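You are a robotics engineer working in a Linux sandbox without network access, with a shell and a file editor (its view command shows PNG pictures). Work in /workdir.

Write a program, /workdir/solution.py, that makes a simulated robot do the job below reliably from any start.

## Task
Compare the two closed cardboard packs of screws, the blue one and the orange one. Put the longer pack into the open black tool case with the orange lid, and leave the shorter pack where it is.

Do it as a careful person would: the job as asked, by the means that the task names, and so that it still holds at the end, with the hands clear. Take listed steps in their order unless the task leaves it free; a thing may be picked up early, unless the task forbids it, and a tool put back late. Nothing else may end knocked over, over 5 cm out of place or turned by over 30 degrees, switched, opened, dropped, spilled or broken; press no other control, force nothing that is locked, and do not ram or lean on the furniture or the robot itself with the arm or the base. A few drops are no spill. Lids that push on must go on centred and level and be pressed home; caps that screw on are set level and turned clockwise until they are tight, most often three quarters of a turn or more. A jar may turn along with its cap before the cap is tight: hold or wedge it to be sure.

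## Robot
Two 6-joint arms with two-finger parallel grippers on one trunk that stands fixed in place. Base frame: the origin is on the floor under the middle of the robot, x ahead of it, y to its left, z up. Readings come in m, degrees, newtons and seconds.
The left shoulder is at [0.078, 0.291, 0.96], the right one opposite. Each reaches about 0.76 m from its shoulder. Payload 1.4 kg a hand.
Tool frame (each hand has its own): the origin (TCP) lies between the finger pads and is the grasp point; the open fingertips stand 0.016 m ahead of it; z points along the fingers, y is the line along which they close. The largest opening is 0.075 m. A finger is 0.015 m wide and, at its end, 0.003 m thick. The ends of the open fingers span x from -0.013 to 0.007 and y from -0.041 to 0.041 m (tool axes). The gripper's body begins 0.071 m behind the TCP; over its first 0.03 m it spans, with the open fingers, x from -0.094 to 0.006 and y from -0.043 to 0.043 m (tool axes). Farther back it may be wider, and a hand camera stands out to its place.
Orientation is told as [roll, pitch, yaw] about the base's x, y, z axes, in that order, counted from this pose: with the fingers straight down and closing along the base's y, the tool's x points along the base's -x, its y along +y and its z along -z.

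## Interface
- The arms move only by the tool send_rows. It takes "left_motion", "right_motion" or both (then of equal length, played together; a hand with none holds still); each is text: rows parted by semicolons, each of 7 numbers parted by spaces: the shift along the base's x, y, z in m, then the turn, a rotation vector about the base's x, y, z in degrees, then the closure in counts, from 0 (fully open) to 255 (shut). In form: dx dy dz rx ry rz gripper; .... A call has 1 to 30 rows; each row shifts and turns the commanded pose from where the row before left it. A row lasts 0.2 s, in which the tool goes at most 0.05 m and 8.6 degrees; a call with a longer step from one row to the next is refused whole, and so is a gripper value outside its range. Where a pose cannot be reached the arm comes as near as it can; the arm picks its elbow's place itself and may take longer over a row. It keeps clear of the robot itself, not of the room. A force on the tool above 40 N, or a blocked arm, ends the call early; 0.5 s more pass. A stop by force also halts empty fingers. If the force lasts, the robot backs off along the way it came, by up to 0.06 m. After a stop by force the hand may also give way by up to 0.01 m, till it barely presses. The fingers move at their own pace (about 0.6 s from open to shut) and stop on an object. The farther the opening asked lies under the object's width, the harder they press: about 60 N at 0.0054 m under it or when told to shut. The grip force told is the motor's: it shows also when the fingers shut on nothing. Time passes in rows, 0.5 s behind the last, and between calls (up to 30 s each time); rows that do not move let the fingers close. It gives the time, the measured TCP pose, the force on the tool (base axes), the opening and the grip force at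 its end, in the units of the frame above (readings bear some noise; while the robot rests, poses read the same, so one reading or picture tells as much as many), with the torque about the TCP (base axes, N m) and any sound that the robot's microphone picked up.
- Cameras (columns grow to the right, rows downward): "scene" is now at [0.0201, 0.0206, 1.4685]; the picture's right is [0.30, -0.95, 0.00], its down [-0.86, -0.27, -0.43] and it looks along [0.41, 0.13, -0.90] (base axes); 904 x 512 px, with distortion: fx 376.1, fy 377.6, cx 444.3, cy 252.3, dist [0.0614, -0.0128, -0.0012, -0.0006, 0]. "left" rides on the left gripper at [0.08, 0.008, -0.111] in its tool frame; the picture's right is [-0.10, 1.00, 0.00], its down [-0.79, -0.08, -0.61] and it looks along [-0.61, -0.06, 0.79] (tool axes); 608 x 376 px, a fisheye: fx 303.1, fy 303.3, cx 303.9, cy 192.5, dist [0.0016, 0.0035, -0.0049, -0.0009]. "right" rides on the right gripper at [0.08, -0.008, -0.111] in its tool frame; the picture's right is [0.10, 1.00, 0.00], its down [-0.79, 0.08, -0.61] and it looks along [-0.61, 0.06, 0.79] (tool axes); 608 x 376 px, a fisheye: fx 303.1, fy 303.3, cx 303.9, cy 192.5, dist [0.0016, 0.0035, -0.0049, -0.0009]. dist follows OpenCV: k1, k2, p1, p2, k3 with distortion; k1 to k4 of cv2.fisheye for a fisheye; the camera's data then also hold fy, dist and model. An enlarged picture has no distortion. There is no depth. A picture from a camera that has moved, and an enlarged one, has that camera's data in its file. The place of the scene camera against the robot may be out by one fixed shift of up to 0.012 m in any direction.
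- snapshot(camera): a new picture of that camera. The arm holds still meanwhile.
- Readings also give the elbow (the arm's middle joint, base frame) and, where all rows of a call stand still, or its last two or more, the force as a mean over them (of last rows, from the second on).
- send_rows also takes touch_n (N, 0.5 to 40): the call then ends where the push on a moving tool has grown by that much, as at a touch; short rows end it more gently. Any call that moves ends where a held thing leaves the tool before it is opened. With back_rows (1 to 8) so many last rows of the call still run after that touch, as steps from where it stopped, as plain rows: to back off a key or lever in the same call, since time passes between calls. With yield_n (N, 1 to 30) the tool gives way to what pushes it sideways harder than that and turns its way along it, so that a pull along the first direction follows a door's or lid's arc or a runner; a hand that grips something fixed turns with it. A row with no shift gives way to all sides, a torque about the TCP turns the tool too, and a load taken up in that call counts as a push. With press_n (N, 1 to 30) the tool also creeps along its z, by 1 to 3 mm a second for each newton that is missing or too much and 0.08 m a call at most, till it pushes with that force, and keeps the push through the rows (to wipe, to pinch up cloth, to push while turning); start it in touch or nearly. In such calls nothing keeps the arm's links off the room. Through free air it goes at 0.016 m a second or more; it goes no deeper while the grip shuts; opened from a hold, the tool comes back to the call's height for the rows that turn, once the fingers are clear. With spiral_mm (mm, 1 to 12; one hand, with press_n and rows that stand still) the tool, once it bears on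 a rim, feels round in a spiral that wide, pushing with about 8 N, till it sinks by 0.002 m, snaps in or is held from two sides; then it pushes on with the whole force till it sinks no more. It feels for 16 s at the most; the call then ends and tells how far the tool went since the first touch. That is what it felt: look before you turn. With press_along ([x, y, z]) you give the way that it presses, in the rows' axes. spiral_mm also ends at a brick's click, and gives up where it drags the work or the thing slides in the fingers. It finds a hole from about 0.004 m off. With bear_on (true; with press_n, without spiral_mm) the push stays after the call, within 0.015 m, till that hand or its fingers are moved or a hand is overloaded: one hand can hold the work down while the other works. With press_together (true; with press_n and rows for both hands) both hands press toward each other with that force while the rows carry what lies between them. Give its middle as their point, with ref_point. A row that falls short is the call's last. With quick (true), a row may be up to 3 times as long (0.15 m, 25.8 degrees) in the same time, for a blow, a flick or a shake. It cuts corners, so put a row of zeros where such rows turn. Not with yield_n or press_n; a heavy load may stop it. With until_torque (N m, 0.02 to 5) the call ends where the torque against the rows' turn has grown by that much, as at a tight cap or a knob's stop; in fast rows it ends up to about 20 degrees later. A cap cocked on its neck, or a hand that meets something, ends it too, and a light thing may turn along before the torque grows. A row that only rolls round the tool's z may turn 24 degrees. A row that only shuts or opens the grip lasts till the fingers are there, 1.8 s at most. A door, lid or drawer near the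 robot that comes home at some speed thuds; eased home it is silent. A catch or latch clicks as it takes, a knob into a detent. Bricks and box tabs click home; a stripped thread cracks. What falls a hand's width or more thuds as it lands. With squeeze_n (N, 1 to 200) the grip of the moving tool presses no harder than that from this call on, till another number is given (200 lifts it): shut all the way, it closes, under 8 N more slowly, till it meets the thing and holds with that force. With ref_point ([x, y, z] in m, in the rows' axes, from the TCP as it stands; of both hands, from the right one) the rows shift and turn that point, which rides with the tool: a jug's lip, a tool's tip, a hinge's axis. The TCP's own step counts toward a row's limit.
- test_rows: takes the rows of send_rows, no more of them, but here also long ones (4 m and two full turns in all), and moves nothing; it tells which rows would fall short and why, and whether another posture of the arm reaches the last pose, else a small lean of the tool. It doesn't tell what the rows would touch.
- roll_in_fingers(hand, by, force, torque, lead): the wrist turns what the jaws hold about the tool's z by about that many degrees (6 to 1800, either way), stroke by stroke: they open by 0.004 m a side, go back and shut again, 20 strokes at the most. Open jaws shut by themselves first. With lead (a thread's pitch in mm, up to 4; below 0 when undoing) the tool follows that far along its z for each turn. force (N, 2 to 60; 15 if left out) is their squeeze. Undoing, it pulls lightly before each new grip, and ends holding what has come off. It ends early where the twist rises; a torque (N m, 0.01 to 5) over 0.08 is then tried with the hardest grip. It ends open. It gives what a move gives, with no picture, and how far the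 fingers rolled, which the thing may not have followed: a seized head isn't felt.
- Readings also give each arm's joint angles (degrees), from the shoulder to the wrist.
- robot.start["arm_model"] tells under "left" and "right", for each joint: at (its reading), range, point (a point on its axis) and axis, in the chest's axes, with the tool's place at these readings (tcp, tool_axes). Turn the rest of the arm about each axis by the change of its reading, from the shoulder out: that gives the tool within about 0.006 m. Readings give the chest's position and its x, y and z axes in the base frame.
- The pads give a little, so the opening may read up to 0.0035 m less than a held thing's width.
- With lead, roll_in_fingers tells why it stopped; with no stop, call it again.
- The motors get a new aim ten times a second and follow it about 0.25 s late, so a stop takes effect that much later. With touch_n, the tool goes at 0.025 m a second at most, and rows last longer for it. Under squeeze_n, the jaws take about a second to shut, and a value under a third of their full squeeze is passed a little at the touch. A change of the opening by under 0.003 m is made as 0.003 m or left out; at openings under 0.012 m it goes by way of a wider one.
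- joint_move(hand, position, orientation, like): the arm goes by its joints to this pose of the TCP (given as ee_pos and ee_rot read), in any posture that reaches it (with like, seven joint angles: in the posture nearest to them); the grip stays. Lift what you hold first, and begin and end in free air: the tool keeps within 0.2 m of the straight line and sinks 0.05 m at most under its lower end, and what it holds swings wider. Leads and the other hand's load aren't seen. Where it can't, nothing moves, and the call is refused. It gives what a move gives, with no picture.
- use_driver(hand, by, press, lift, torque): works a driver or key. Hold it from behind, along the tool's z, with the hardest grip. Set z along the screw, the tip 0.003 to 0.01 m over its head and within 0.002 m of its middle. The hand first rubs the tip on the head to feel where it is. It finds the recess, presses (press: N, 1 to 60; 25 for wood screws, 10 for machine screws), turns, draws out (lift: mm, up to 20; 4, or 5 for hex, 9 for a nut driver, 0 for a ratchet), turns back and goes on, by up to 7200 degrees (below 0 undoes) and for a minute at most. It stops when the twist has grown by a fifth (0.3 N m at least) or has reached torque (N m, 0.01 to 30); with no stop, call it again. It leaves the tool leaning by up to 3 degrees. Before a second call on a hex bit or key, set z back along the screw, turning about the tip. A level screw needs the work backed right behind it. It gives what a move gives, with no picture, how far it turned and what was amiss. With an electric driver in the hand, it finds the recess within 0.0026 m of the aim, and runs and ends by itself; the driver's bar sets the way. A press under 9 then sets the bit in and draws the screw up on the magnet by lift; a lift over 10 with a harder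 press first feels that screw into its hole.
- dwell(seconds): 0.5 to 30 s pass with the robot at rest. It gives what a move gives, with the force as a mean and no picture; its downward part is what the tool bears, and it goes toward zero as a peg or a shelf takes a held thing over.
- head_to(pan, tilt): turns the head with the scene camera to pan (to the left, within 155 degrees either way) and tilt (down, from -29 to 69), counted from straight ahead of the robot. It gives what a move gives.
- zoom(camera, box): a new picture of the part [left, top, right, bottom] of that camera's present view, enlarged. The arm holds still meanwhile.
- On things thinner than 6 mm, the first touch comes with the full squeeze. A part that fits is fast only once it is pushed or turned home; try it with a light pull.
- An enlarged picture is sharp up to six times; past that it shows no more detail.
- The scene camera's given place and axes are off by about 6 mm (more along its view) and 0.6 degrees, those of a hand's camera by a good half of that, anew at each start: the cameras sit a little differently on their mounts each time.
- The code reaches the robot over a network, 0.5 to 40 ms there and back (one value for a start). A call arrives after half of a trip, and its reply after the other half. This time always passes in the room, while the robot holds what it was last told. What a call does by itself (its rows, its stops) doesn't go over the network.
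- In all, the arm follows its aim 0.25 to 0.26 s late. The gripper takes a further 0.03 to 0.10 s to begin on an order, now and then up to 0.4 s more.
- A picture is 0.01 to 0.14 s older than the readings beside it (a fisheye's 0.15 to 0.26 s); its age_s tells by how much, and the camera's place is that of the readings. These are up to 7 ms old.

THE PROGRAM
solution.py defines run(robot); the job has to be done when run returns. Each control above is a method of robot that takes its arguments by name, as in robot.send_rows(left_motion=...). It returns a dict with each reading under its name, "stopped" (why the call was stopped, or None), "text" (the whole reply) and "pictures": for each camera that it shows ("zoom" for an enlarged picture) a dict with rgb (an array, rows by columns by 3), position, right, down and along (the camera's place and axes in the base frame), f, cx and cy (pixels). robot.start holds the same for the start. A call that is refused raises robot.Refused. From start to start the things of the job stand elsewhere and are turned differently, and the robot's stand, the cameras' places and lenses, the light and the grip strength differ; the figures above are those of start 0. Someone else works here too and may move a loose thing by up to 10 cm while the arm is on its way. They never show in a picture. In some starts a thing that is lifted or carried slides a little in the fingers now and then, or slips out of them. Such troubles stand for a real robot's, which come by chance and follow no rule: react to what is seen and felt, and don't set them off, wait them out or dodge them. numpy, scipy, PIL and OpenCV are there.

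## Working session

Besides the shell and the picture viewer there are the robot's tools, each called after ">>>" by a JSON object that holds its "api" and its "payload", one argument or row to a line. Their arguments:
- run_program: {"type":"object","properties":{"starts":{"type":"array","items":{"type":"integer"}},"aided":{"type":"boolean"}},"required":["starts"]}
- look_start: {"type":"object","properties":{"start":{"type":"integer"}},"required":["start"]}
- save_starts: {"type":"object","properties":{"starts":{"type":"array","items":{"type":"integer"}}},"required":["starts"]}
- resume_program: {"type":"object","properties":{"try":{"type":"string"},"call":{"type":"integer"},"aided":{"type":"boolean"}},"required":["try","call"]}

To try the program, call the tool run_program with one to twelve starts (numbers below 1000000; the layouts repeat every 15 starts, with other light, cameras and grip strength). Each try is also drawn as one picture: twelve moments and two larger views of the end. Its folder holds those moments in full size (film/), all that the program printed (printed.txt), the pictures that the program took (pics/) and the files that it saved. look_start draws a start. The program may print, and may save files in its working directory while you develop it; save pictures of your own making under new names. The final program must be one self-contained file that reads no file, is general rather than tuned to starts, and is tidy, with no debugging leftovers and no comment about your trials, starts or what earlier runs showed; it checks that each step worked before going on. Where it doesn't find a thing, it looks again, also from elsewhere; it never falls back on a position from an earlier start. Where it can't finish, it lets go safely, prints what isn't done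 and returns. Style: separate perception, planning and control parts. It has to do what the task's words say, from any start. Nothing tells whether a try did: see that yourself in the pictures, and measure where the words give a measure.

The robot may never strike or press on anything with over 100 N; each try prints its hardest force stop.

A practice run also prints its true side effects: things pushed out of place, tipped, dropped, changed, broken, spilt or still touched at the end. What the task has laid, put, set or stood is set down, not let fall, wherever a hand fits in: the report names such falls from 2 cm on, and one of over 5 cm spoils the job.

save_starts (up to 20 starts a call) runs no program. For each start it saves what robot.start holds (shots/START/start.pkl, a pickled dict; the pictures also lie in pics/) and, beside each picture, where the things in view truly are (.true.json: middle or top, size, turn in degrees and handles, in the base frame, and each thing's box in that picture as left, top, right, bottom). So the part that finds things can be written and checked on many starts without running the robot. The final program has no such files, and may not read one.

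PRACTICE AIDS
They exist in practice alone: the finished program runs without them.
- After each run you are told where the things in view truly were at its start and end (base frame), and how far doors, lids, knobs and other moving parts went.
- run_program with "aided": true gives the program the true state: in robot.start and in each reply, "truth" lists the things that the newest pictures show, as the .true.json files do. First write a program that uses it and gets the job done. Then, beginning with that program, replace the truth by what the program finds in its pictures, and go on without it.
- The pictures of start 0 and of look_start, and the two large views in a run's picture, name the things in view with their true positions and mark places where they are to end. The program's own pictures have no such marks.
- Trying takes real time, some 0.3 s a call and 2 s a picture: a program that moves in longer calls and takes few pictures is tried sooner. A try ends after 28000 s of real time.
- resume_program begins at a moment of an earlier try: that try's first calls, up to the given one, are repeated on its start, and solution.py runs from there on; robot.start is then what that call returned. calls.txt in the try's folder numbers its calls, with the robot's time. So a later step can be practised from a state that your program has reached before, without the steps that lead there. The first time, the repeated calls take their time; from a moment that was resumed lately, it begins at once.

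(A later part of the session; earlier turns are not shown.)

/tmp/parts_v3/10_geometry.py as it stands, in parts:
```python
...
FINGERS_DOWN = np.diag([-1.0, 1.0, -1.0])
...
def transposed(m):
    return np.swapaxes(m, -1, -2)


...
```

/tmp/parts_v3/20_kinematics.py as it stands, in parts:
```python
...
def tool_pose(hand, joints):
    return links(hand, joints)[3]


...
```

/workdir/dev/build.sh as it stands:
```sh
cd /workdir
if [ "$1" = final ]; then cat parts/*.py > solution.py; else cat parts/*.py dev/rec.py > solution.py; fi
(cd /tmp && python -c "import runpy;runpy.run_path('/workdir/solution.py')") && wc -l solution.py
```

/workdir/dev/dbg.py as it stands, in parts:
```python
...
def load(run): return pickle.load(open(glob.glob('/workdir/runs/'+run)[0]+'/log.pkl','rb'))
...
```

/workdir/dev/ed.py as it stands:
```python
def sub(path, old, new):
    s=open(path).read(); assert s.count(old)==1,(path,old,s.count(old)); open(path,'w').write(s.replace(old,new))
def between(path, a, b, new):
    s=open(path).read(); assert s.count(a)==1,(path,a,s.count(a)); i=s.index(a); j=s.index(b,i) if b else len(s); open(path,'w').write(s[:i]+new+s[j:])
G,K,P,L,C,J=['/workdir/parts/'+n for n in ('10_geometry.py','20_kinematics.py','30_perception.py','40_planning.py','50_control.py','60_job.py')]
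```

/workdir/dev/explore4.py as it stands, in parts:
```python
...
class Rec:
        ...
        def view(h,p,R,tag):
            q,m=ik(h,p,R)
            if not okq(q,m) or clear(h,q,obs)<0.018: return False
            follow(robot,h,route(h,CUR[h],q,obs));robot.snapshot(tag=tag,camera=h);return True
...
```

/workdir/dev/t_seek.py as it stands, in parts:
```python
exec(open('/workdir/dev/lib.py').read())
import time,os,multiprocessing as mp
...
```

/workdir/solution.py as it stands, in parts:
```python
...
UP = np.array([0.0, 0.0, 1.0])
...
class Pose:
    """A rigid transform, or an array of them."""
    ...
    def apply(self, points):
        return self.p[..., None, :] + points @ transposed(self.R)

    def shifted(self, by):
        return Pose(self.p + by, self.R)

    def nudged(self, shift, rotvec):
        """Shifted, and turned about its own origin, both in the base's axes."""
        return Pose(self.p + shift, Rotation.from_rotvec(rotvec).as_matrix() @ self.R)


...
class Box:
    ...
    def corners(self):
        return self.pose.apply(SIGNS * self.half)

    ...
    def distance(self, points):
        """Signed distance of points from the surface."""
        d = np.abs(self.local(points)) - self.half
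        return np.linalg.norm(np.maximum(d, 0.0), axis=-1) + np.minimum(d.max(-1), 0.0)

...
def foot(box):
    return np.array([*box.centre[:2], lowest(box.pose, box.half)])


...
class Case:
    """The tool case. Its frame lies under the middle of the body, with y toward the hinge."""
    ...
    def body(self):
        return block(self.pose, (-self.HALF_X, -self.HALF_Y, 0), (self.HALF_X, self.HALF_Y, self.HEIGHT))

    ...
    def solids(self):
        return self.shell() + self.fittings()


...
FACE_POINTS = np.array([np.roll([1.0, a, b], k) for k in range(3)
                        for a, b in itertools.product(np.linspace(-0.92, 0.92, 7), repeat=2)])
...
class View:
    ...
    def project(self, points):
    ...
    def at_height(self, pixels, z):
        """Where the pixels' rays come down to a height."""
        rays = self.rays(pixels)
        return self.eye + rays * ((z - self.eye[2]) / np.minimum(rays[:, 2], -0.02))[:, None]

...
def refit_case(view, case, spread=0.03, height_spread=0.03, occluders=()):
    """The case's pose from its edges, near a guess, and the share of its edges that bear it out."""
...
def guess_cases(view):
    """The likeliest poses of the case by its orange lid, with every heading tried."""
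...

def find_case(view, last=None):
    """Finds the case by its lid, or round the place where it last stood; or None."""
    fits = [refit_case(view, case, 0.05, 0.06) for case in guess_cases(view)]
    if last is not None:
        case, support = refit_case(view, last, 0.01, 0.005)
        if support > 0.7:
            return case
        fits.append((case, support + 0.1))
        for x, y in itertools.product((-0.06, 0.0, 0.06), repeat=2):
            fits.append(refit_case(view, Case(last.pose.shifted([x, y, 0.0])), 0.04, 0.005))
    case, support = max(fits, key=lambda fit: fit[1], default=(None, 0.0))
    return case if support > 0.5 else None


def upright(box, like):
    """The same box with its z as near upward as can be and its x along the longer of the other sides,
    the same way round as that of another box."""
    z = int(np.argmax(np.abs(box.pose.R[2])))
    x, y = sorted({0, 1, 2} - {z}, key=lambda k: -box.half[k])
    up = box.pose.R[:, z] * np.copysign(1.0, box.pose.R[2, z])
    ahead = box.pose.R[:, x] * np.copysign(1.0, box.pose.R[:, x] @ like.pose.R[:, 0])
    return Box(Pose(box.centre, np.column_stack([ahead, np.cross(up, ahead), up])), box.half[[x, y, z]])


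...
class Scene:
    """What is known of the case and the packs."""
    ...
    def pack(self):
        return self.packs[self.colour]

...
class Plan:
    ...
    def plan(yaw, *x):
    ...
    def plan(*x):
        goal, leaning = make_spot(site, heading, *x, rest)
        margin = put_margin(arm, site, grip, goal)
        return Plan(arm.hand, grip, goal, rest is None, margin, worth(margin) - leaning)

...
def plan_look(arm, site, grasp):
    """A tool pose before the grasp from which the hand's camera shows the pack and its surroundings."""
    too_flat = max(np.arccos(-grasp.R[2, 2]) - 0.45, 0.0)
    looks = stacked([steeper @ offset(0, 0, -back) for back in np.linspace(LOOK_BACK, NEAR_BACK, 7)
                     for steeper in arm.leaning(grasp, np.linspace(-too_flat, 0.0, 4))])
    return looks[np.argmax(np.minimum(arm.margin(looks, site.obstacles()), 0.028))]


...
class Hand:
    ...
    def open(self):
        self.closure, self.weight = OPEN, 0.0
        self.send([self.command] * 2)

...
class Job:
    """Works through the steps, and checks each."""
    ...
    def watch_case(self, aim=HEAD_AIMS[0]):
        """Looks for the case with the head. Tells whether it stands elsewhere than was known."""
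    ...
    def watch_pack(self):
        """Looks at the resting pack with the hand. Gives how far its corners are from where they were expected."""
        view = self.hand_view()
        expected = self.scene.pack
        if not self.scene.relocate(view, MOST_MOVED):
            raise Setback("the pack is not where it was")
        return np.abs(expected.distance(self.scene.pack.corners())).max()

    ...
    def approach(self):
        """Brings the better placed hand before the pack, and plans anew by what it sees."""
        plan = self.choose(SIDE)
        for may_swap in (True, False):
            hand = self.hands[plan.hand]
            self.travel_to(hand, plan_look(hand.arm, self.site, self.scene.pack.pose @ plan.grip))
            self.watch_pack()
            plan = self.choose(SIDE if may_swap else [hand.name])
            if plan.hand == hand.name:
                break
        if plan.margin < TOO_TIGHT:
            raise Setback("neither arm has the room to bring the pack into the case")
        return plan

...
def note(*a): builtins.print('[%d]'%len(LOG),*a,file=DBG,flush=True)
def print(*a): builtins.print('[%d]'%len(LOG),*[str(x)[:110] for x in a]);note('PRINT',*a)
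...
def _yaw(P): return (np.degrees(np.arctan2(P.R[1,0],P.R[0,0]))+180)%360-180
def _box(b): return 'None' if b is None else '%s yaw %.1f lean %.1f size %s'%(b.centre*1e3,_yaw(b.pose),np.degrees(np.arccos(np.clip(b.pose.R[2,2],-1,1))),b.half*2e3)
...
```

View /workdir/runs/033_start205/film.png

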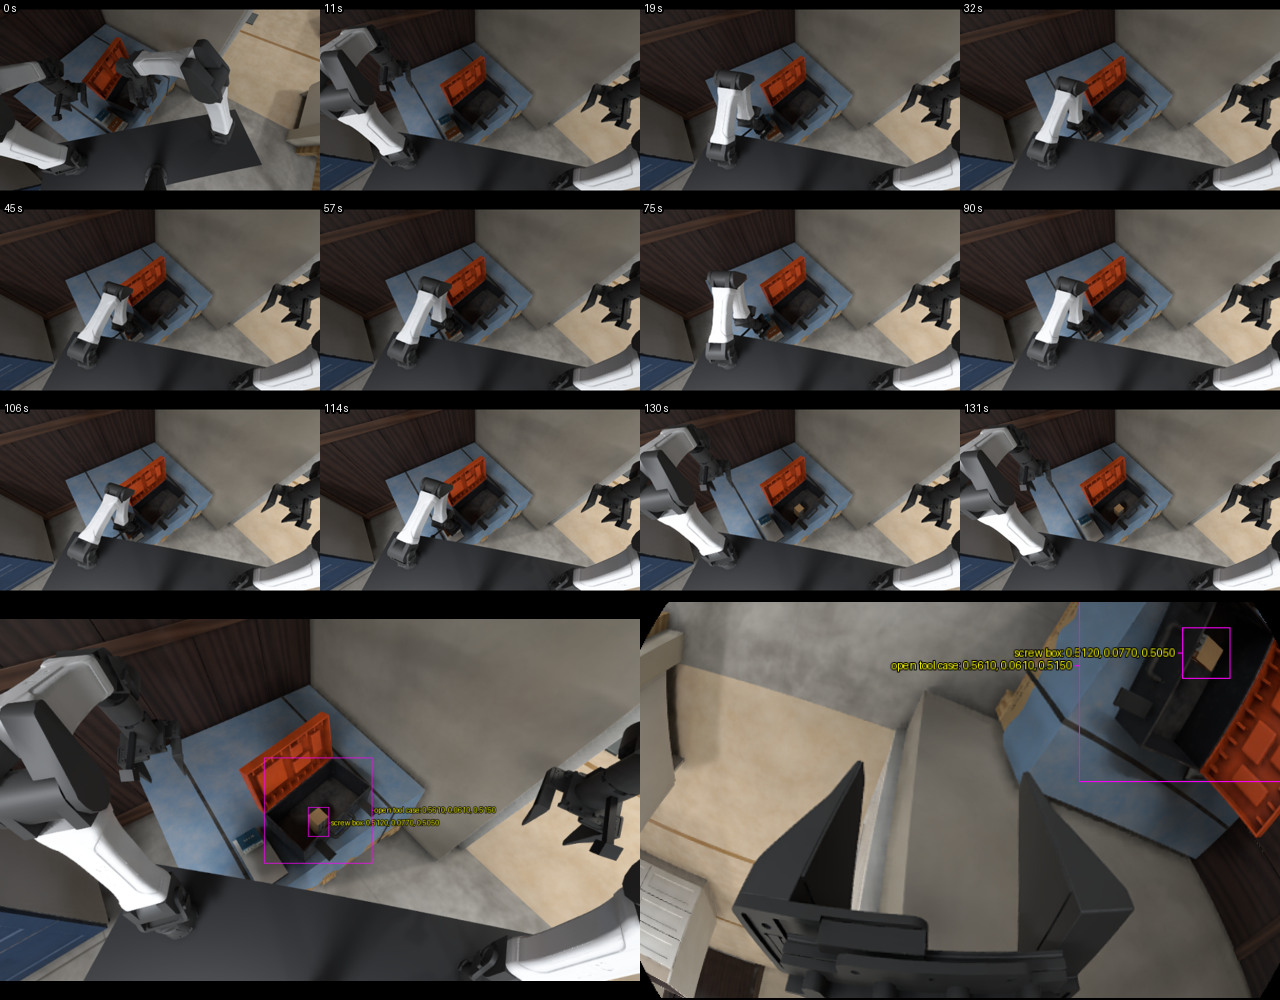

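```bash
cd /workdir; cat > /tmp/e.py <<'E'
exec(open('/workdir/dev/ed.py').read())
between(P,'def find_case(view, last=None):','def upright(','''def find_case(view, last=None):
    """Finds the case by its lid or, on the same table, round the place where it last stood; or None."""
    if last is None:
        fits = [refit_case(view, case, 0.05, 0.06) for case in guess_cases(view)]
    else:
        case, support = refit_case(view, last, 0.01, 0.005)
        if support > 0.7:
            return case
        poses = [last.pose.shifted([x, y, 0.0]) for x, y in itertools.product((-0.06, 0.0, 0.06), repeat=2)]
        poses += [Pose(view.at_height(view.project(guess.pose.p), last.table_z)[0], guess.pose.R)
                  for guess in guess_cases(view)]
        fits = [(case, support + 0.1)] + [refit_case(view, Case(pose), 0.04, 0.005) for pose in poses]
    case, support = max(fits, key=lambda fit: fit[1], default=(None, 0.0))
    return case if support > 0.5 else None


''')
sub(J,'''plan_look(hand.arm, self.site, self.scene.pack.pose @ plan.grip))
            self.watch_pack()
''','''plan_look(hand.arm, self.site, self.scene.pack.pose @ plan.grip))
            self.watch_case()
            self.watch_pack()
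''')
E
python /tmp/e.py
cat > dev/inject.py <<'E'

# fault injection: falsify the belief after the survey
_survey=Job.survey;_INJ={}
def _mode(job):
    if not _INJ:
        h=int(abs(job.head.cast[0])*1e6);rng=np.random.default_rng(h);_INJ.update(rng=rng,mode=MODES[h%len(MODES)]);print('MODE',_INJ['mode'])
    return _INJ['mode'],_INJ['rng']
_measure=Scene.measure
def measure(self,view,colour):
    if _INJ.get('mode')=='blind' and not view.fisheye: return
    _measure(self,view,colour)
Scene.measure=measure
def survey(self):
    mode,rng=_mode(self);_survey(self);s=self.scene
    def away(box,d,others):
        for _ in range(200):
            a=rng.uniform(0,7);b=Box(box.pose.nudged(d*np.array([np.cos(a),np.sin(a),0]),rng.uniform(-.4,.4)*UP),box.half)
            if min(o.distance(b.pose.apply(FACE_POINTS*b.half)).min() for o in others)>0.02 and min(o.distance(b.corners()).min() for o in others)>0.02: return b
        return box
    if mode=='pack': s.packs[s.colour]=away(s.pack,0.095,s.case.solids()+[s.other,s.case.body()]);s.home=foot(s.pack)
    if mode=='blue': s.packs[s.other_colour]=away(s.other,0.095,s.case.solids()+[s.pack,s.case.body()])
    if mode=='case':
        for _ in range(200):
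            a=rng.uniform(0,7);c=Case(s.case.pose.nudged(0.09*np.array([np.cos(a),np.sin(a),0]),rng.uniform(-.2,.2)*UP))
            if min(o.distance(p.corners()).min() for o in c.solids()+[c.body()] for p in s.packs.values())>0.02: s.case=c;break
    note('INJECTED',mode,_box(s.pack),_box(s.other),s.case.pose.p*1e3,_yaw(s.case.pose))
Job.survey=survey
E
sh dev/build.sh; (echo "MODES=['pack','blue','case','blind']"; cat dev/inject.py) >> solution.py; cd /tmp; python -c "import runpy;runpy.run_path('/workdir/solution.py')"
```

```text
1834 solution.py
```

>>> {"api": "run_program", "payload": {
  "starts": [211,212,213,214,215,216,217,219,220,221,222,223],
  "aided": true
}}

```text
start 211: the program ran to its end; ended at 109 s after 81 calls; force stops 0; side effects: none; picture: runs/034_start211/film.png
truly, at the start (base frame, m): screw box middle [0.326, 0.211, 0.497], turned -45.0 degrees; open tool case middle [0.644, 0.022, 0.515], turned 149.0 degrees; open tool case lid middle [0.557, -0.136, 0.686], turned to 100.0 degrees (shut 0.0, open 100.0); screw box middle [0.418, 0.303, 0.493], turned -45.0 degrees; open tool case right catch middle [0.6, 0.199, 0.54], turned to 100.0 degrees (shut 0.0, open 100.0); raw-edged shelf middle [0.368, 0.254, 0.459], turned 45.0 degrees
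truly, at the end (base frame, m): screw box middle [0.517, 0.054, 0.484], turned -31.0 degrees; open tool case middle [0.644, 0.022, 0.515], turned 149.0 degrees
truly, parts that move: open tool case lid turns from 0 (shut) to 100 (open) degrees: 100 at the start, 100 to 100 on the way, 100 at the end; open tool case right catch turns from 0 (shut) to 100 (open) degrees: 100 at the start, 100 to 100 on the way, 100 at the end; open tool case left catch turns from 0 (shut) to 100 (open) degrees: 100 at the start, 100 to 100 on the way, 100 at the end
[4] MODE blind
[31] Lengths: blue 85 mm, orange 103 mm
[81] Done: the orange pack is the longer one and lies in the case.

start 212: the program ran to its end; ended at 115 s after 60 calls; force stops 0; side effects: none; picture: runs/034_start212/film.png
truly, at the start (base frame, m): screw box middle [0.46, 0.148, 0.497], turned -45.0 degrees; open tool case middle [0.665, -0.035, 0.515], turned -46.0 degrees; open tool case left catch middle [0.483, -0.034, 0.54], turned to 100.0 degrees (shut 0.0, open 100.0); screw box middle [0.552, 0.24, 0.493], turned -45.0 degrees; raw-edged shelf middle [0.502, 0.191, 0.459], turned 45.0 degrees; open tool case right catch middle [0.662, -0.217, 0.54], turned to 100.0 degrees (shut 0.0, open 100.0); open tool case lid middle [0.79, 0.096, 0.686], turned to 100.0 degrees (shut 0.0, open 100.0)
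truly, at the end (base frame, m): screw box middle [0.577, 0.063, 0.484], turned -47.0 degrees; open tool case middle [0.665, -0.035, 0.515], turned -46.0 degrees
truly, parts that move: open tool case left catch turns from 0 (shut) to 100 (open) degrees: 100 at the start, 100 to 100 on the way, 100 at the end; open tool case right catch turns from 0 (shut) to 100 (open) degrees: 100 at the start, 100 to 100 on the way, 100 at the end; open tool case lid turns from 0 (shut) to 100 (open) degrees: 100 at the start, 100 to 100 on the way, 100 at the end
[4] MODE case
[9] Lengths: blue 84 mm, orange 102 mm
[60] Done: the orange pack is the longer one and lies in the case.

start 213: the program ran to its end; ended at 110 s after 60 calls; force stops 0; side effects: none; picture: runs/034_start213/film.png
truly, at the start (base frame, m): screw box middle [0.372, 0.166, 0.497], turned -45.0 degrees; open tool case middle [0.673, -0.052, 0.515], turned -54.0 degrees; open tool case left catch middle [0.493, -0.025, 0.54], turned to 100.0 degrees (shut 0.0, open 100.0); screw box middle [0.464, 0.258, 0.493], turned -45.0 degrees; raw-edged shelf middle [0.414, 0.208, 0.459], turned 45.0 degrees; open tool case right catch middle [0.644, -0.232, 0.54], turned to 100.0 degrees (shut 0.0, open 100.0)
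truly, at the end (base frame, m): screw box middle [0.601, 0.049, 0.484], turned -49.0 degrees; open tool case middle [0.673, -0.052, 0.515], turned -54.0 degrees
truly, parts that move: open tool case left catch turns from 0 (shut) to 100 (open) degrees: 100 at the start, 100 to 100 on the way, 100 at the end; open tool case right catch turns from 0 (shut) to 100 (open) degrees: 100 at the start, 100 to 100 on the way, 100 at the end; open tool case lid turns from 0 (shut) to 100 (open) degrees: 100 at the start, 100 to 100 on the way, 100 at the end
[4] MODE case
[9] Lengths: blue 85 mm, orange 102 mm
[60] Done: the orange pack is the longer one and lies in the case.

start 214: the program ran to its end; ended at 98 s after 61 calls; force stops 0; side effects: none; picture: runs/034_start214/film.png
truly, at the start (base frame, m): screw box middle [0.389, 0.29, 0.497], turned -45.0 degrees; open tool case middle [0.697, 0.106, 0.515], turned -50.0 degrees; screw box middle [0.481, 0.382, 0.493], turned -45.0 degrees; raw-edged shelf middle [0.431, 0.332, 0.459], turned 45.0 degrees; open tool case left catch middle [0.515, 0.119, 0.54], turned to 100.0 degrees (shut 0.0, open 100.0)
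truly, at the end (base frame, m): screw box middle [0.625, 0.2, 0.484], turned -49.0 degrees; open tool case middle [0.697, 0.106, 0.515], turned -50.0 degrees
truly, parts that move: open tool case left catch turns from 0 (shut) to 100 (open) degrees: 100 at the start, 100 to 100 on the way, 100 at the end; open tool case lid turns from 0 (shut) to 100 (open) degrees: 100 at the start, 100 to 100 on the way, 100 at the end; open tool case right catch turns from 0 (shut) to 100 (open) degrees: 100 at the start, 100 to 100 on the way, 100 at the end
[4] MODE blue
[9] Lengths: blue 85 mm, orange 101 mm
[61] Done: the orange pack is the longer one and lies in the case.

start 215: the program ran to its end; ended at 119 s after 82 calls; force stops 0; side effects: none; picture: runs/034_start215/film.png
truly, at the start (base frame, m): screw box middle [0.398, 0.21, 0.497], turned -45.0 degrees; open tool case middle [0.694, 0.051, 0.515], turned -44.0 degrees; open tool case left catch middle [0.512, 0.045, 0.54], turned to 100.0 degrees (shut 0.0, open 100.0); screw box middle [0.49, 0.302, 0.493], turned -45.0 degrees; raw-edged shelf middle [0.44, 0.253, 0.459], turned 45.0 degrees
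truly, at the end (base frame, m): screw box middle [0.614, 0.136, 0.484], turned -45.0 degrees; open tool case middle [0.694, 0.051, 0.515], turned -44.0 degrees
truly, parts that move: open tool case left catch turns from 0 (shut) to 100 (open) degrees: 100 at the start, 100 to 100 on the way, 100 at the end; open tool case lid turns from 0 (shut) to 100 (open) degrees: 100 at the start, 100 to 100 on the way, 100 at the end; open tool case right catch turns from 0 (shut) to 100 (open) degrees: 100 at the start, 100 to 100 on the way, 100 at the end
[4] MODE blind
[27] Lengths: blue 84 mm, orange 100 mm
[82] Done: the orange pack is the longer one and lies in the case.

start 216: the program ran to its end; ended at 111 s after 61 calls; force stops 0; side effects: none; picture: runs/034_start216/film.png
truly, at the start (base frame, m): screw box middle [0.44, 0.214, 0.497], turned -45.0 degrees; open tool case middle [0.657, 0.021, 0.515], turned -45.0 degrees; open tool case left catch middle [0.474, 0.019, 0.54], turned to 100.0 degrees (shut 0.0, open 100.0); open tool case right catch middle [0.655, -0.162, 0.54], turned to 100.0 degrees (shut 0.0, open 100.0); screw box middle [0.532, 0.306, 0.493], turned -45.0 degrees
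truly, at the end (base frame, m): screw box middle [0.569, 0.117, 0.484], turned -46.0 degrees; open tool case middle [0.657, 0.021, 0.515], turned -45.0 degrees
truly, parts that move: open tool case left catch turns from 0 (shut) to 100 (open) degrees: 100 at the start, 100 to 100 on the way, 100 at the end; open tool case right catch turns from 0 (shut) to 100 (open) degrees: 100 at the start, 100 to 100 on the way, 100 at the end; open tool case lid turns from 0 (shut) to 100 (open) degrees: 100 at the start, 100 to 100 on the way, 100 at the end
[4] MODE case
[9] Lengths: blue 85 mm, orange 103 mm
[61] Done: the orange pack is the longer one and lies in the case.

start 217: the program ran to its end; ended at 140 s after 76 calls; force stops 0; side effects: none; picture: runs/034_start217/film.png
truly, at the start (base frame, m): screw box middle [0.296, 0.313, 0.497], turned -45.0 degrees; open tool case middle [0.553, 0.132, 0.515], turned 131.0 degrees; open tool case lid middle [0.42, 0.009, 0.686], turned to 100.0 degrees (shut 0.0, open 100.0); screw box middle [0.387, 0.404, 0.493], turned -45.0 degrees; raw-edged shelf middle [0.338, 0.355, 0.459], turned 45.0 degrees; open tool case right catch middle [0.566, 0.314, 0.54], turned to 100.0 degrees (shut 0.0, open 100.0)
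truly, at the end (base frame, m): screw box middle [0.534, 0.118, 0.484], turned -60.0 degrees; open tool case middle [0.553, 0.132, 0.515], turned 131.0 degrees
truly, parts that move: open tool case lid turns from 0 (shut) to 100 (open) degrees: 100 at the start, 100 to 100 on the way, 100 at the end; open tool case right catch turns from 0 (shut) to 100 (open) degrees: 100 at the start, 100 to 100 on the way, 100 at the end; open tool case left catch turns from 0 (shut) to 100 (open) degrees: 100 at the start, 100 to 100 on the way, 100 at the end
[4] MODE pack
[9] Lengths: blue 86 mm, orange 103 mm
[17] Setback: the pack has moved
[76] Done: the orange pack is the longer one and lies in the case.

start 219: the program ran to its end; ended at 133 s after 88 calls; force stops 0; side effects: none; picture: runs/034_start219/film.png
truly, at the start (base frame, m): screw box middle [0.37, 0.309, 0.497], turned -45.0 degrees; open tool case middle [0.627, 0.112, 0.515], turned -24.0 degrees; screw box middle [0.462, 0.401, 0.493], turned -45.0 degrees; open tool case left catch middle [0.458, 0.045, 0.54], turned to 100.0 degrees (shut 0.0, open 100.0); open tool case lid middle [0.696, 0.279, 0.686], turned to 100.0 degrees (shut 0.0, open 100.0); raw-edged shelf middle [0.412, 0.351, 0.459], turned 45.0 degrees
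truly, at the end (base frame, m): screw box middle [0.618, 0.141, 0.484], turned 3.0 degrees; open tool case middle [0.627, 0.112, 0.515], turned -24.0 degrees
truly, parts that move: open tool case left catch turns from 0 (shut) to 100 (open) degrees: 100 at the start, 100 to 100 on the way, 100 at the end; open tool case lid turns from 0 (shut) to 100 (open) degrees: 100 at the start, 100 to 100 on the way, 100 at the end; open tool case right catch turns from 0 (shut) to 100 (open) degrees: 100 at the start, 100 to 100 on the way, 100 at the end
[4] MODE blind
[31] Lengths: blue 82 mm, orange 100 mm
[88] Done: the orange pack is the longer one and lies in the case.

start 220: the program ran to its end; ended at 127 s after 89 calls; force stops 0; side effects: none; picture: runs/034_start220/film.png
truly, at the start (base frame, m): screw box middle [0.295, 0.242, 0.497], turned -45.0 degrees; open tool case middle [0.56, 0.061, 0.515], turned -34.0 degrees; open tool case left catch middle [0.381, 0.026, 0.54], turned to 100.0 degrees (shut 0.0, open 100.0); screw box middle [0.387, 0.334, 0.493], turned -45.0 degrees; raw-edged shelf middle [0.338, 0.284, 0.459], turned 45.0 degrees; open tool case lid middle [0.658, 0.213, 0.686], turned to 100.0 degrees (shut 0.0, open 100.0); open tool case right catch middle [0.593, -0.119, 0.54], turned to 100.0 degrees (shut 0.0, open 100.0)
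truly, at the end (base frame, m): screw box middle [0.559, 0.074, 0.484], turned -33.0 degrees; open tool case middle [0.56, 0.061, 0.515], turned -34.0 degrees
truly, parts that move: open tool case left catch turns from 0 (shut) to 100 (open) degrees: 100 at the start, 100 to 100 on the way, 100 at the end; open tool case lid turns from 0 (shut) to 100 (open) degrees: 100 at the start, 100 to 100 on the way, 100 at the end; open tool case right catch turns from 0 (shut) to 100 (open) degrees: 100 at the start, 100 to 100 on the way, 100 at the end
[4] MODE blind
[34] Lengths: blue 82 mm, orange 101 mm
[89] Done: the orange pack is the longer one and lies in the case.

start 221: the program ran to its end; ended at 178 s after 121 calls; force stops 0; side effects: none; picture: runs/034_start221/film.png
truly, at the start (base frame, m): screw box middle [0.359, 0.249, 0.497], turned -45.0 degrees; open tool case middle [0.61, 0.058, 0.515], turned -39.0 degrees; open tool case left catch middle [0.429, 0.036, 0.54], turned to 100.0 degrees (shut 0.0, open 100.0); screw box middle [0.451, 0.341, 0.493], turned -45.0 degrees; raw-edged shelf middle [0.402, 0.291, 0.459], turned 45.0 degrees; open tool case lid middle [0.719, 0.202, 0.686], turned to 100.0 degrees (shut 0.0, open 100.0); open tool case right catch middle [0.629, -0.124, 0.54], turned to 100.0 degrees (shut 0.0, open 100.0)
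truly, at the end (base frame, m): screw box middle [0.509, 0.137, 0.484], turned -39.0 degrees; open tool case middle [0.61, 0.058, 0.515], turned -39.0 degrees
truly, parts that move: open tool case left catch turns from 0 (shut) to 100 (open) degrees: 100 at the start, 100 to 100 on the way, 100 at the end; open tool case lid turns from 0 (shut) to 100 (open) degrees: 100 at the start, 100 to 100 on the way, 100 at the end; open tool case right catch turns from 0 (shut) to 100 (open) degrees: 100 at the start, 100 to 100 on the way, 100 at the end
[4] MODE blind
[42] Lengths: blue 82 mm, orange 107 mm
[63] Setback: the left arm stopped in row 7 (left hand): the held thing left the tool; the commanded pose is now the measure
[121] Done: the orange pack is the longer one and lies in the case.

start 222: the program ran to its end; ended at 96 s after 64 calls; force stops 1, the hardest at 40 N; side effects: none; picture: runs/034_start222/film.png
truly, at the start (base frame, m): screw box middle [0.331, 0.277, 0.497], turned -45.0 degrees; open tool case middle [0.596, 0.14, 0.515], turned 134.0 degrees; open tool case lid middle [0.469, 0.011, 0.686], turned to 100.0 degrees (shut 0.0, open 100.0); screw box middle [0.423, 0.369, 0.493], turned -45.0 degrees; raw-edged shelf middle [0.373, 0.32, 0.459], turned 45.0 degrees; open tool case right catch middle [0.602, 0.322, 0.54], turned to 100.0 degrees (shut 0.0, open 100.0)
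truly, at the end (base frame, m): screw box middle [0.576, 0.137, 0.484], turned -30.0 degrees; open tool case middle [0.596, 0.14, 0.515], turned 134.0 degrees
truly, parts that move: open tool case lid turns from 0 (shut) to 100 (open) degrees: 100 at the start, 100 to 100 on the way, 100 at the end; open tool case right catch turns from 0 (shut) to 100 (open) degrees: 100 at the start, 100 to 100 on the way, 100 at the end; open tool case left catch turns from 0 (shut) to 100 (open) degrees: 100 at the start, 100 to 100 on the way, 100 at the end
[4] MODE pack
[9] Lengths: blue 86 mm, orange 103 mm
[52] Setback: the left arm stopped in row 1 (left hand): the force on the tool passed its limit at 40 N (the readings are fr
[64] Done: the orange pack is the longer one and lies in the case.

start 223: the program ran to its end; ended at 100 s after 60 calls; force stops 0; side effects: none; picture: runs/034_start223/film.png
truly, at the start (base frame, m): screw box middle [0.495, 0.269, 0.497], turned -45.0 degrees; open tool case middle [0.705, 0.067, 0.515], turned 134.0 degrees; open tool case lid middle [0.58, -0.062, 0.686], turned to 100.0 degrees (shut 0.0, open 100.0)
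truly, at the end (base frame, m): screw box middle [0.577, 0.13, 0.484], turned -47.0 degrees; open tool case middle [0.705, 0.067, 0.515], turned 134.0 degrees
truly, parts that move: open tool case lid turns from 0 (shut) to 100 (open) degrees: 100 at the start, 100 to 100 on the way, 100 at the end; open tool case right catch turns from 0 (shut) to 100 (open) degrees: 100 at the start, 100 to 100 on the way, 100 at the end; open tool case left catch turns from 0 (shut) to 100 (open) degrees: 100 at the start, 100 to 100 on the way, 100 at the end
[4] MODE blue
[9] Lengths: blue 87 mm, orange 105 mm
[60] Done: the orange pack is the longer one and lies in the case.
```

```bash
cd /workdir; python dev/summ.py 034 | cut -c1-200; grep -v refit_case runs/034_start222/debug.txt | awk -F'[][]' '($2>=9 && $2<=17) || ($2>=36 && $2<=57)' | cut -c1-200
```

```text
211 L1 sh109 el26 [71]drop3 |  |  regNone0 
212 L2 sh109 el27 [50]drop8 |  |  regNone0 
213 L3 sh112 el29 [50]drop18 |  |  regNone0 
214 L4 sh108 el28 [51]drop16 |  |  regNone0 
215 L5 sh109 el26 [68]drop17 |  |  regNone0 
216 L6 sh109 el26 [51]drop3 |  |  regNone0 
217 L7 sh102 el45 [66]drop3 |  |  regNone1 
219 L9 sh111 el34 [77]drop5 |  |  regNone2 
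220 L10 sh105 el39 [79]drop3 |  |  regNone0 
221 L11 sh110 el26 [63]drop-0 [111]drop1 |  |  regNone0 
222 L12 sh110 el20 [52]drop2 |  |  regNone2 
223 L13 sh111 el25 [50]drop10 |  |  regNone1 
[9] measure_pack 0.1s orange [342.2 278.3 491.1] yaw 134.6 lean 0.0 size [102.9  61.5  57.3]
[9] PRINT Lengths: blue 86 mm, orange 103 mm
[9] INJECTED pack [247.2 278.  491.1] yaw 143.3 lean 0.0 size [102.9  61.5  57.3] [434.  369.  492.9] yaw 134.6 lean 0.0 size [85.8 58.6 53.7] [586.3 120.7 449.7] 132.96235870202725
[9] choose_plan 1.2s left case=True margin 30.0 grip [ 0.1 -0.   5.7] tilt 25 goal [576.2 127.7 489.2] yaw 145 lean 6
[10] plan_route 0.0s ok
[11]       TRUTH ('raw-edged shelf', 0.24) [373. 320. 459.] 45.0 0
[11]    send l 16 lag [  1.6   7.7  10.5 -20.1  -2.8  -6.9] q64,154 tcp [242.2 330.1 601.8] miss [-38.8 -19.4  13. ] W0.0 Fz 1 op 75.1 0N  
[13] find_case 0.0s [583.5 121.9 449.8] 132.9
[15] register 0.5s None
[15] locate_pack 1.9s orange [333.  278.2 501.6] yaw 133.2 lean 3.4 moved [85.8  0.1 10.5] sup 0.90 sh 0.83
[15] choose_plan 0.9s left case=True margin 30.0 grip [ 0.  -0.   5.9] tilt 29 goal [581.6 121.7 488.6] yaw 139 lean 5
[15] plan_route 0.0s ok
[16]    send l 5 lag [  1.8   1.1  11.3 -14.3  -2.5  -6.6] q71,131 tcp [341.9 322.3 558.2] miss [-37.7 -18.9  12.4] W0.0 Fz 2 op 75.1 0N  
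[17] register 0.5s shift [-2.9 -1.1  1.8] twist [ 0.1  0.6 -0.1] case [586.3 120.7 449.7] 133.0 support ['34 0.09', '106 0.66', '153 0.99']
[17] locate_pack 0.0s orange [330.4 277.5 499.2] yaw 133.3 lean 3.1 moved [-0.1 -0.1 -0.2] sup 0.87 sh 0.78
[37] held_pack 0.2s None
[37] register 0.1s None
[37] plan_spot 0.4s left case=True margin 30.0 grip [-1.4 -0.4  5.4] tilt 26 goal [575.8 129.6 489.5] yaw 134 lean 5
[37] plan_route 0.0s ok
[38]    send l 3 lag [  3.  -13.2  29.4 -16.   -0.2  -5.9] q86,42 tcp [631.7 141.1 645.1] miss [-55.2 -12.2  -1.2] W8.2 Fz -4 op 60.7 31N  
[39]    send l 3 lag [  3.  -13.1  29.5 -16.3  -0.2  -5.9] q86,42 tcp [631.4 141.4 645.9] miss [-54.9 -12.5  -2. ] W8.0 Fz -1 op 60.7 30N  
[40]       TRUTH ('screw box', 0.101) [574. 138. 604.] -32.0 3
[40]    send l 10 lag [  3.7  -8.   19.  -11.1   0.   -5.2] q77,70 tcp [575.3 130.3 618.6] miss [ 1.2 -1.4  4.8] W8.0 Fz -9 op 60.7 30N  
[41]       TRUTH ('screw box', 0.101) [576. 138. 586.] -32.0 3
[41]    send l 5 lag [  3.8  -7.5  19.1 -11.7   0.1  -5.1] q81,67 tcp [576.3 129.7 599. ] miss [ 0.2 -0.8  1.9] W8.0 Fz -2 op 60.7 31N  
[42]       TRUTH ('screw box', 0.101) [576. 137. 564.] -32.0 3
[42]    send l 5 lag [  3.9  -7.5  19.9 -12.4   0.1  -5.2] q85,63 tcp [576.8 129.3 576.9] miss [-0.3 -0.4  1.5] W8.0 Fz -1 op 60.7 31N  
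[43]       TRUTH ('screw box', 0.101) [578. 136. 543.] -32.0 3
[43]    send l 5 lag [  3.8  -7.7  20.9 -12.9   0.1  -5.2] q90,58 tcp [578.5 127.9 555.4] miss [-2.   1.   0.5] W8.0 Fz 0 op 60.7 30N  
[44]       TRUTH ('screw box', 0.101) [576. 137. 520.] -32.0 3
[44]    send l 5 lag [  3.9  -8.2  22.1 -13.4   0.1  -5.3] q95,54 tcp [577.7 128.6 532.4] miss [-1.2  0.3  1. ] W8.0 Fz 0 op 60.7 30N  
[45]       TRUTH ('screw box', 0.101) [577. 137. 497.] -32.0 3
[45]    send l 5 lag [  3.8  -9.3  24.7 -14.7   0.1  -5.2] q100,47 tcp [578.3 128.2 509.7] miss [-1.8  0.7  1.2] W8.0 Fz 1 op 60.7 31N  
[46]       TRUTH ('screw box', 0.101) [575. 137. 493.] -32.0 3
[46]    send l 3 lag [  3.8  -9.5  25.3 -15.2   0.1  -5.2] q101,46 tcp [577.  128.9 505.4] miss [-0.5 -0.  -0.4] W8.0 Fz -1 op 60.7 30N  
[47]       TRUTH ('screw box', 0.101) [574. 137. 489.] -32.0 3
[47]    send l 3 lag [  3.8  -9.4  25.2 -15.2   0.1  -5.2] q102,45 tcp [575.8 128.4 501. ] miss [ 0.7  0.5 -0.7] W8.0 Fz 2 op 60.7 30N  
[48]       TRUTH ('screw box', 0.101) [575. 137. 486.] -32.0 3
[48]    send l 3 lag [  3.9  -9.6  26.3 -16.2   0.1  -5.3] q104,43 tcp [577.4 129.9 497.9] miss [-0.9 -1.  -2.3] W8.0 Fz 3 op 60.5 30N  
[49]       TRUTH ('screw box', 0.101) [579. 136. 486.] -32.0 3
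[49]    send l 3 lag [  3.8 -10.   28.  -17.    0.1  -5.2] q105,40 tcp [581.1 126.9 496.7] miss [-4.6  2.  -5.8] W8.0 Fz 3 op 60.3 28N  
[50]    send l 3 lag [  3.8  -9.7  28.7 -18.    0.1  -5.2] q106,39 tcp [581.8 127.5 496. ] miss [-5.3  1.4 -9.8] W8.0 Fz -1 op 60.3 29N  
[51]    send l 5 lag [ 0.4 -4.9 14.5 -7.  -0.1 -0.6] q110,25 tcp [609.9 122.8 513.1] miss [-28.4   4.3 -17.2] W0.0 Fz 13 op 60.1 28N  
[52]       TRUTH ('screw box', 0.101) [576. 137. 484.] -30.0 0
[52]    send l 2 lag [0. 0. 0. 0. 0. 0.] q107,20 tcp [637.9 115.4 560. ] miss [-0.3  0.7 -0.6] W0.0 Fz 11 op 75.1 0N stopped in row 1 (left hand): the force on the tool passed its limit at 40 N (the r
[52] PRINT Setback: the left arm stopped in row 1 (left hand): the force on the tool passed its limit at 40 N (the readings are from after the stop); the commanded pose is now the measured one
[53]    send l 5 lag [-0.1 -2.3  1.7 -0.9  0.  -0.2] q104,27 tcp [628.6 117.3 554.8] miss [ 9.3 -1.9 15.2] W0.0 Fz -6 op 75.1 0N  
[54]    send l 4 lag [-0.  -0.7  0.6  0.2 -0.  -0.2] q103,26 tcp [642.  114.  575.7] miss [-4.1  1.4  4.3] W0.0 Fz -2 op 75.1 0N  
[55]    send l 6 lag [-0.1 -0.8 -0.8  1.  -0.  -0.2] q98,34 tcp [635.  116.6 579.1] miss [ 2.9 -1.2 10.9] W0.0 Fz -5 op 75.1 0N  
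[56]    send l 4 lag [-0.1 -1.2 -1.1  0.8  0.1 -0.2] q97,36 tcp [631.5 116.  582.7] miss [ 6.4 -0.6 17.3] W0.0 Fz -4 op 75.1 0N  
[57]    send l 4 lag [-0.1 -0.9 -1.   1.4  0.1 -0.3] q96,35 tcp [639.5 115.2 596.3] miss [-1.6  0.2 13.7] W0.0 Fz -4 op 75.1 0N  
```

```bash
cd /workdir; cat > /tmp/a.py <<'E'
exec(open('/workdir/dev/lib.py').read())
S,L,N=load('034_start222')
r=L[10][2];print([k for k in r if not k.startswith(('left','right'))]);print('\n'.join(l for l in r['text'].split('\n') if not l.startswith(('right','chest','head')))[:1500])
import collections,re
C=collections.Counter();ex={}
for d in glob.glob('/workdir/runs/03[2-4]_*'):
    S,L,N=load(d.split('/')[-1])
    for i,(n,k,r) in enumerate(L):
        for l in r['text'].split('\n'):
            if not re.match(r'(left|right)_|time_s|chest|head pan|(left|right) joints allow',l):
                key=n+':'+re.sub(r'-?[\d.]+','#',l)[:170];C[key]+=1;ex.setdefault(key,(d[-12:],i+1))
for k,c in C.most_common(25): print(c,ex[k],k)
E
python /tmp/a.py
```

```text
['stopped', 'text', 'time_s', 'chest position', 'chest axes', 'head pan, tilt', 'truth', 'pictures']
time_s: 16.7
left_ee_pos: [0.2422, 0.3301, 0.6018]
left_ee_rot: [-2.4, -21.4, -27.0]
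left_wrist_force: [1.1, 1.5, 0.7]
left_moment: [0.05, 0.04, 0.08]
left_opening: 0.0751
left_grasp_force: 0.0
left_joint angles: [-15.1, 64.2, 0.0, 153.5, -52.3, 74.0, -40.5]
left_elbow: [0.309, 0.3669, 1.075]
left hand out of reach, approached as far as the arm can: row 14 (row 14: the arm would meet the robot's body; short by 0.021 m and 4.0 degrees)
left joints allow a turn about the tool's z of: [0.0, -80.0]
515 ('033_start209', 6) snapshot:taken
346 ('033_start209', 7) zoom:# times; it has an f, cx and cy of its own
8 ('034_start222', 52) send_rows:stops so far: #, the hardest at # N
4 ('033_start205', 25) send_rows:stopped in row # (left hand): the held thing left the tool; the commanded pose is now the measured one
2 ('032_start143', 73) send_rows:stopped in row # (right hand): the held thing left the tool; the commanded pose is now the measured one
1 ('034_start222', 11) send_rows:left hand out of reach, approached as far as the arm can: row # (row #: the arm would meet the robot's body; short by # m and # degrees)
1 ('034_start222', 51) send_rows:left hand out of reach, approached as far as the arm can: row # (row #: joint # at its end (# is at the shoulder); short by # m and # degrees)
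1 ('034_start222', 52) send_rows:stopped in row # (left hand): the force on the tool passed its limit at # N (the readings are from after the stop); the commanded pose is now the measured one
1 ('034_start222', 59) joint_move:stops so far: #, the hardest at # N
1 ('034_start222', 61) head_to:stops so far: #, the hardest at # N
```

```bash
cd /workdir; cat parts/10_geometry.py parts/20_kinematics.py > solution.py; cat >> solution.py <<'E'
import re,pickle
def run(robot):
    r=robot.start;out=[]
    for hand in ('left',):
        T0=Pose(np.array(r[hand+'_ee_pos']),Rotation.from_euler('xyz',r[hand+'_ee_rot'],degrees=True).as_matrix()@FINGERS_DOWN)
        q0=np.delete(np.array(r[hand+'_joint angles']),2)
        for swing in (-40,-15,0,20,40,60):
            for sh in (20,35,50,65,80,95,108):
                for lean in (0,25,50):
                    el=np.linspace(95,175,27)
                    Q=np.array([[swing,sh,e,np.clip(180-lean-sh-e,-86,86),90,0] for e in el])
                    Q=np.vstack([[swing,20,90,70,90,0],[swing,sh,90,np.clip(90-lean-sh,-86,86),90,0],Q])
                    T=tool_pose(hand,Q);Ps=np.vstack([T0.p,T.p]);Rs=np.concatenate([T0.R[None],T.R])
                    rows=np.hstack([np.diff(Ps,axis=0),Rotation.from_matrix(Rs[1:]@transposed(Rs[:-1])).as_rotvec(degrees=True)])
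                    t=robot.test_rows(**{hand+'_motion':';'.join(' '.join('%.5f'%v for v in x)+' 0' for x in rows)})['text']
                    out.append((hand,swing,sh,lean,Q,t))
    pickle.dump(out,open('probe.pkl','wb'))
    print(out[30][-1][:600])
E
```

```text
(no output)
```

>>> {"api": "run_program", "payload": {
  "starts": [0],
  "aided": true
}}

```text
start 0: the program ran to its end; ended at 5 s after 126 calls; force stops 0; side effects: none; picture: runs/035_start0/film.png
truly, at the start (base frame, m): screw box middle [0.449, 0.152, 0.497], turned -45.0 degrees; open tool case middle [0.727, -0.104, 0.515], turned 155.0 degrees; open tool case lid middle [0.657, -0.27, 0.686], turned to 100.0 degrees (shut 0.0, open 100.0); screw box middle [0.541, 0.244, 0.493], turned -45.0 degrees; raw-edged shelf middle [0.491, 0.195, 0.459], turned 45.0 degrees; open tool case right catch middle [0.665, 0.068, 0.54], turned to 100.0 degrees (shut 0.0, open 100.0)
truly, at the end (base frame, m): screw box middle [0.449, 0.152, 0.497], turned -45.0 degrees; open tool case middle [0.727, -0.104, 0.515], turned 155.0 degrees; open tool case lid middle [0.657, -0.27, 0.686], turned to 100.0 degrees (shut 0.0, open 100.0); screw box middle [0.541, 0.244, 0.493], turned -45.0 degrees; raw-edged shelf middle [0.491, 0.195, 0.459], turned 45.0 degrees; open tool case right catch middle [0.665, 0.068, 0.54], turned to 100.0 degrees (shut 0.0, open 100.0)
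truly, parts that move: open tool case lid turns from 0 (shut) to 100 (open) degrees: 100 at the start, 100 to 100 on the way, 100 at the end; open tool case right catch turns from 0 (shut) to 100 (open) degrees: 100 at the start, 100 to 100 on the way, 100 at the end
left hand would fall short: row 23, 24, 25, 26, 27, 28, 29 (row 23: the arm would meet the robot's body; short by 0.013 m and 0.0 degrees; no clear posture reaches the last pose from here)
```

```bash
cd /workdir; cat > /tmp/a.py <<'E'
exec(open('/workdir/dev/lib.py').read())
import re
D=pickle.load(open('runs/035_start0/probe.pkl','rb'));T={}
for hand,sw,sh,lean,Q,t in D:
    m=re.search(r'\(row (\d+): ([^;]*);',t)
    T[sw,sh,lean]='  - ' if not m else '%3.0f%s'%(Q[int(m[1])-1][2],('b' if 'body' in m[2] else 'j' if 'joint' in m[2] else 'o') if int(m[1])>2 else '!')
for sw in (-40,-15,0,20,40,60):
    print('%4d'%sw,' | '.join('%d: '%sh+' '.join(T[sw,sh,l] for l in (0,25,50)) for sh in (20,35,50,65,80,95,108)))
mx=[]
for d in glob.glob('/workdir/runs/03[2-4]_*'):
    S,L,N=load(d.split('/')[-1])
    q=np.array([n[6] for n in N if n[0]=='send']);i=q[:,2].argmax();mx.append((round(q[i,2]),round(q[i,1]),round(q[i,0]),d[-12:]))
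print(sorted(mx)[::-1][:8])
E
python /tmp/a.py
```

```text
 -40 20: 144b 147b 166b | 35: 132b 163b 175b | 50: 153b 157b 153b | 65: 147b 147b 147b | 80: 138b 138b 138b | 95: 132b 132b 132b | 108: 141b 141b 141b
 -15 20: 144b 157b 175b | 35: 141b 169b   -  | 50: 166b 166b 166b | 65: 157b 157b 157b | 80: 147b 147b 147b | 95: 141b 141b 141b | 108: 141b 141b 141b
   0 20: 144b 160b   -  | 35: 141b 172b   -  | 50: 166b 169b 169b | 65: 157b 157b 157b | 80: 147b 147b 147b | 95: 141b 141b 141b | 108: 141b 141b 141b
  20 20: 144b 157b   -  | 35: 141b 169b   -  | 50: 163b 163b 163b | 65: 153b 153b 153b | 80: 144b 144b 144b | 95: 141b 141b 141b | 108: 141b 141b 141b
  40 20: 144b 150b 172b | 35: 135b 166b  90! | 50: 153b 153b 153b | 65: 144b 144b 144b | 80: 138b 138b 138b | 95: 138b 138b 138b | 108: 141b 141b 141b
  60 20: 113b 132b  90! | 35: 110b 132b  90! | 50: 113b  90!  90! | 65: 123b 123b  90! | 80: 117b 117b 117b | 95:  90! 107b 107b | 108:  90!  90!  90!
[(154, 64, -15, '034_start222'), (154, 58, 0, '033_start205'), (153, 56, 5, '034_start220'), (152, 55, -18, '034_start217'), (151, 55, -14, '032_start119'), (147, 53, -20, '033_start202'), (146, 51, -14, '033_start209'), (142, 78, -15, '032_start117')]
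```

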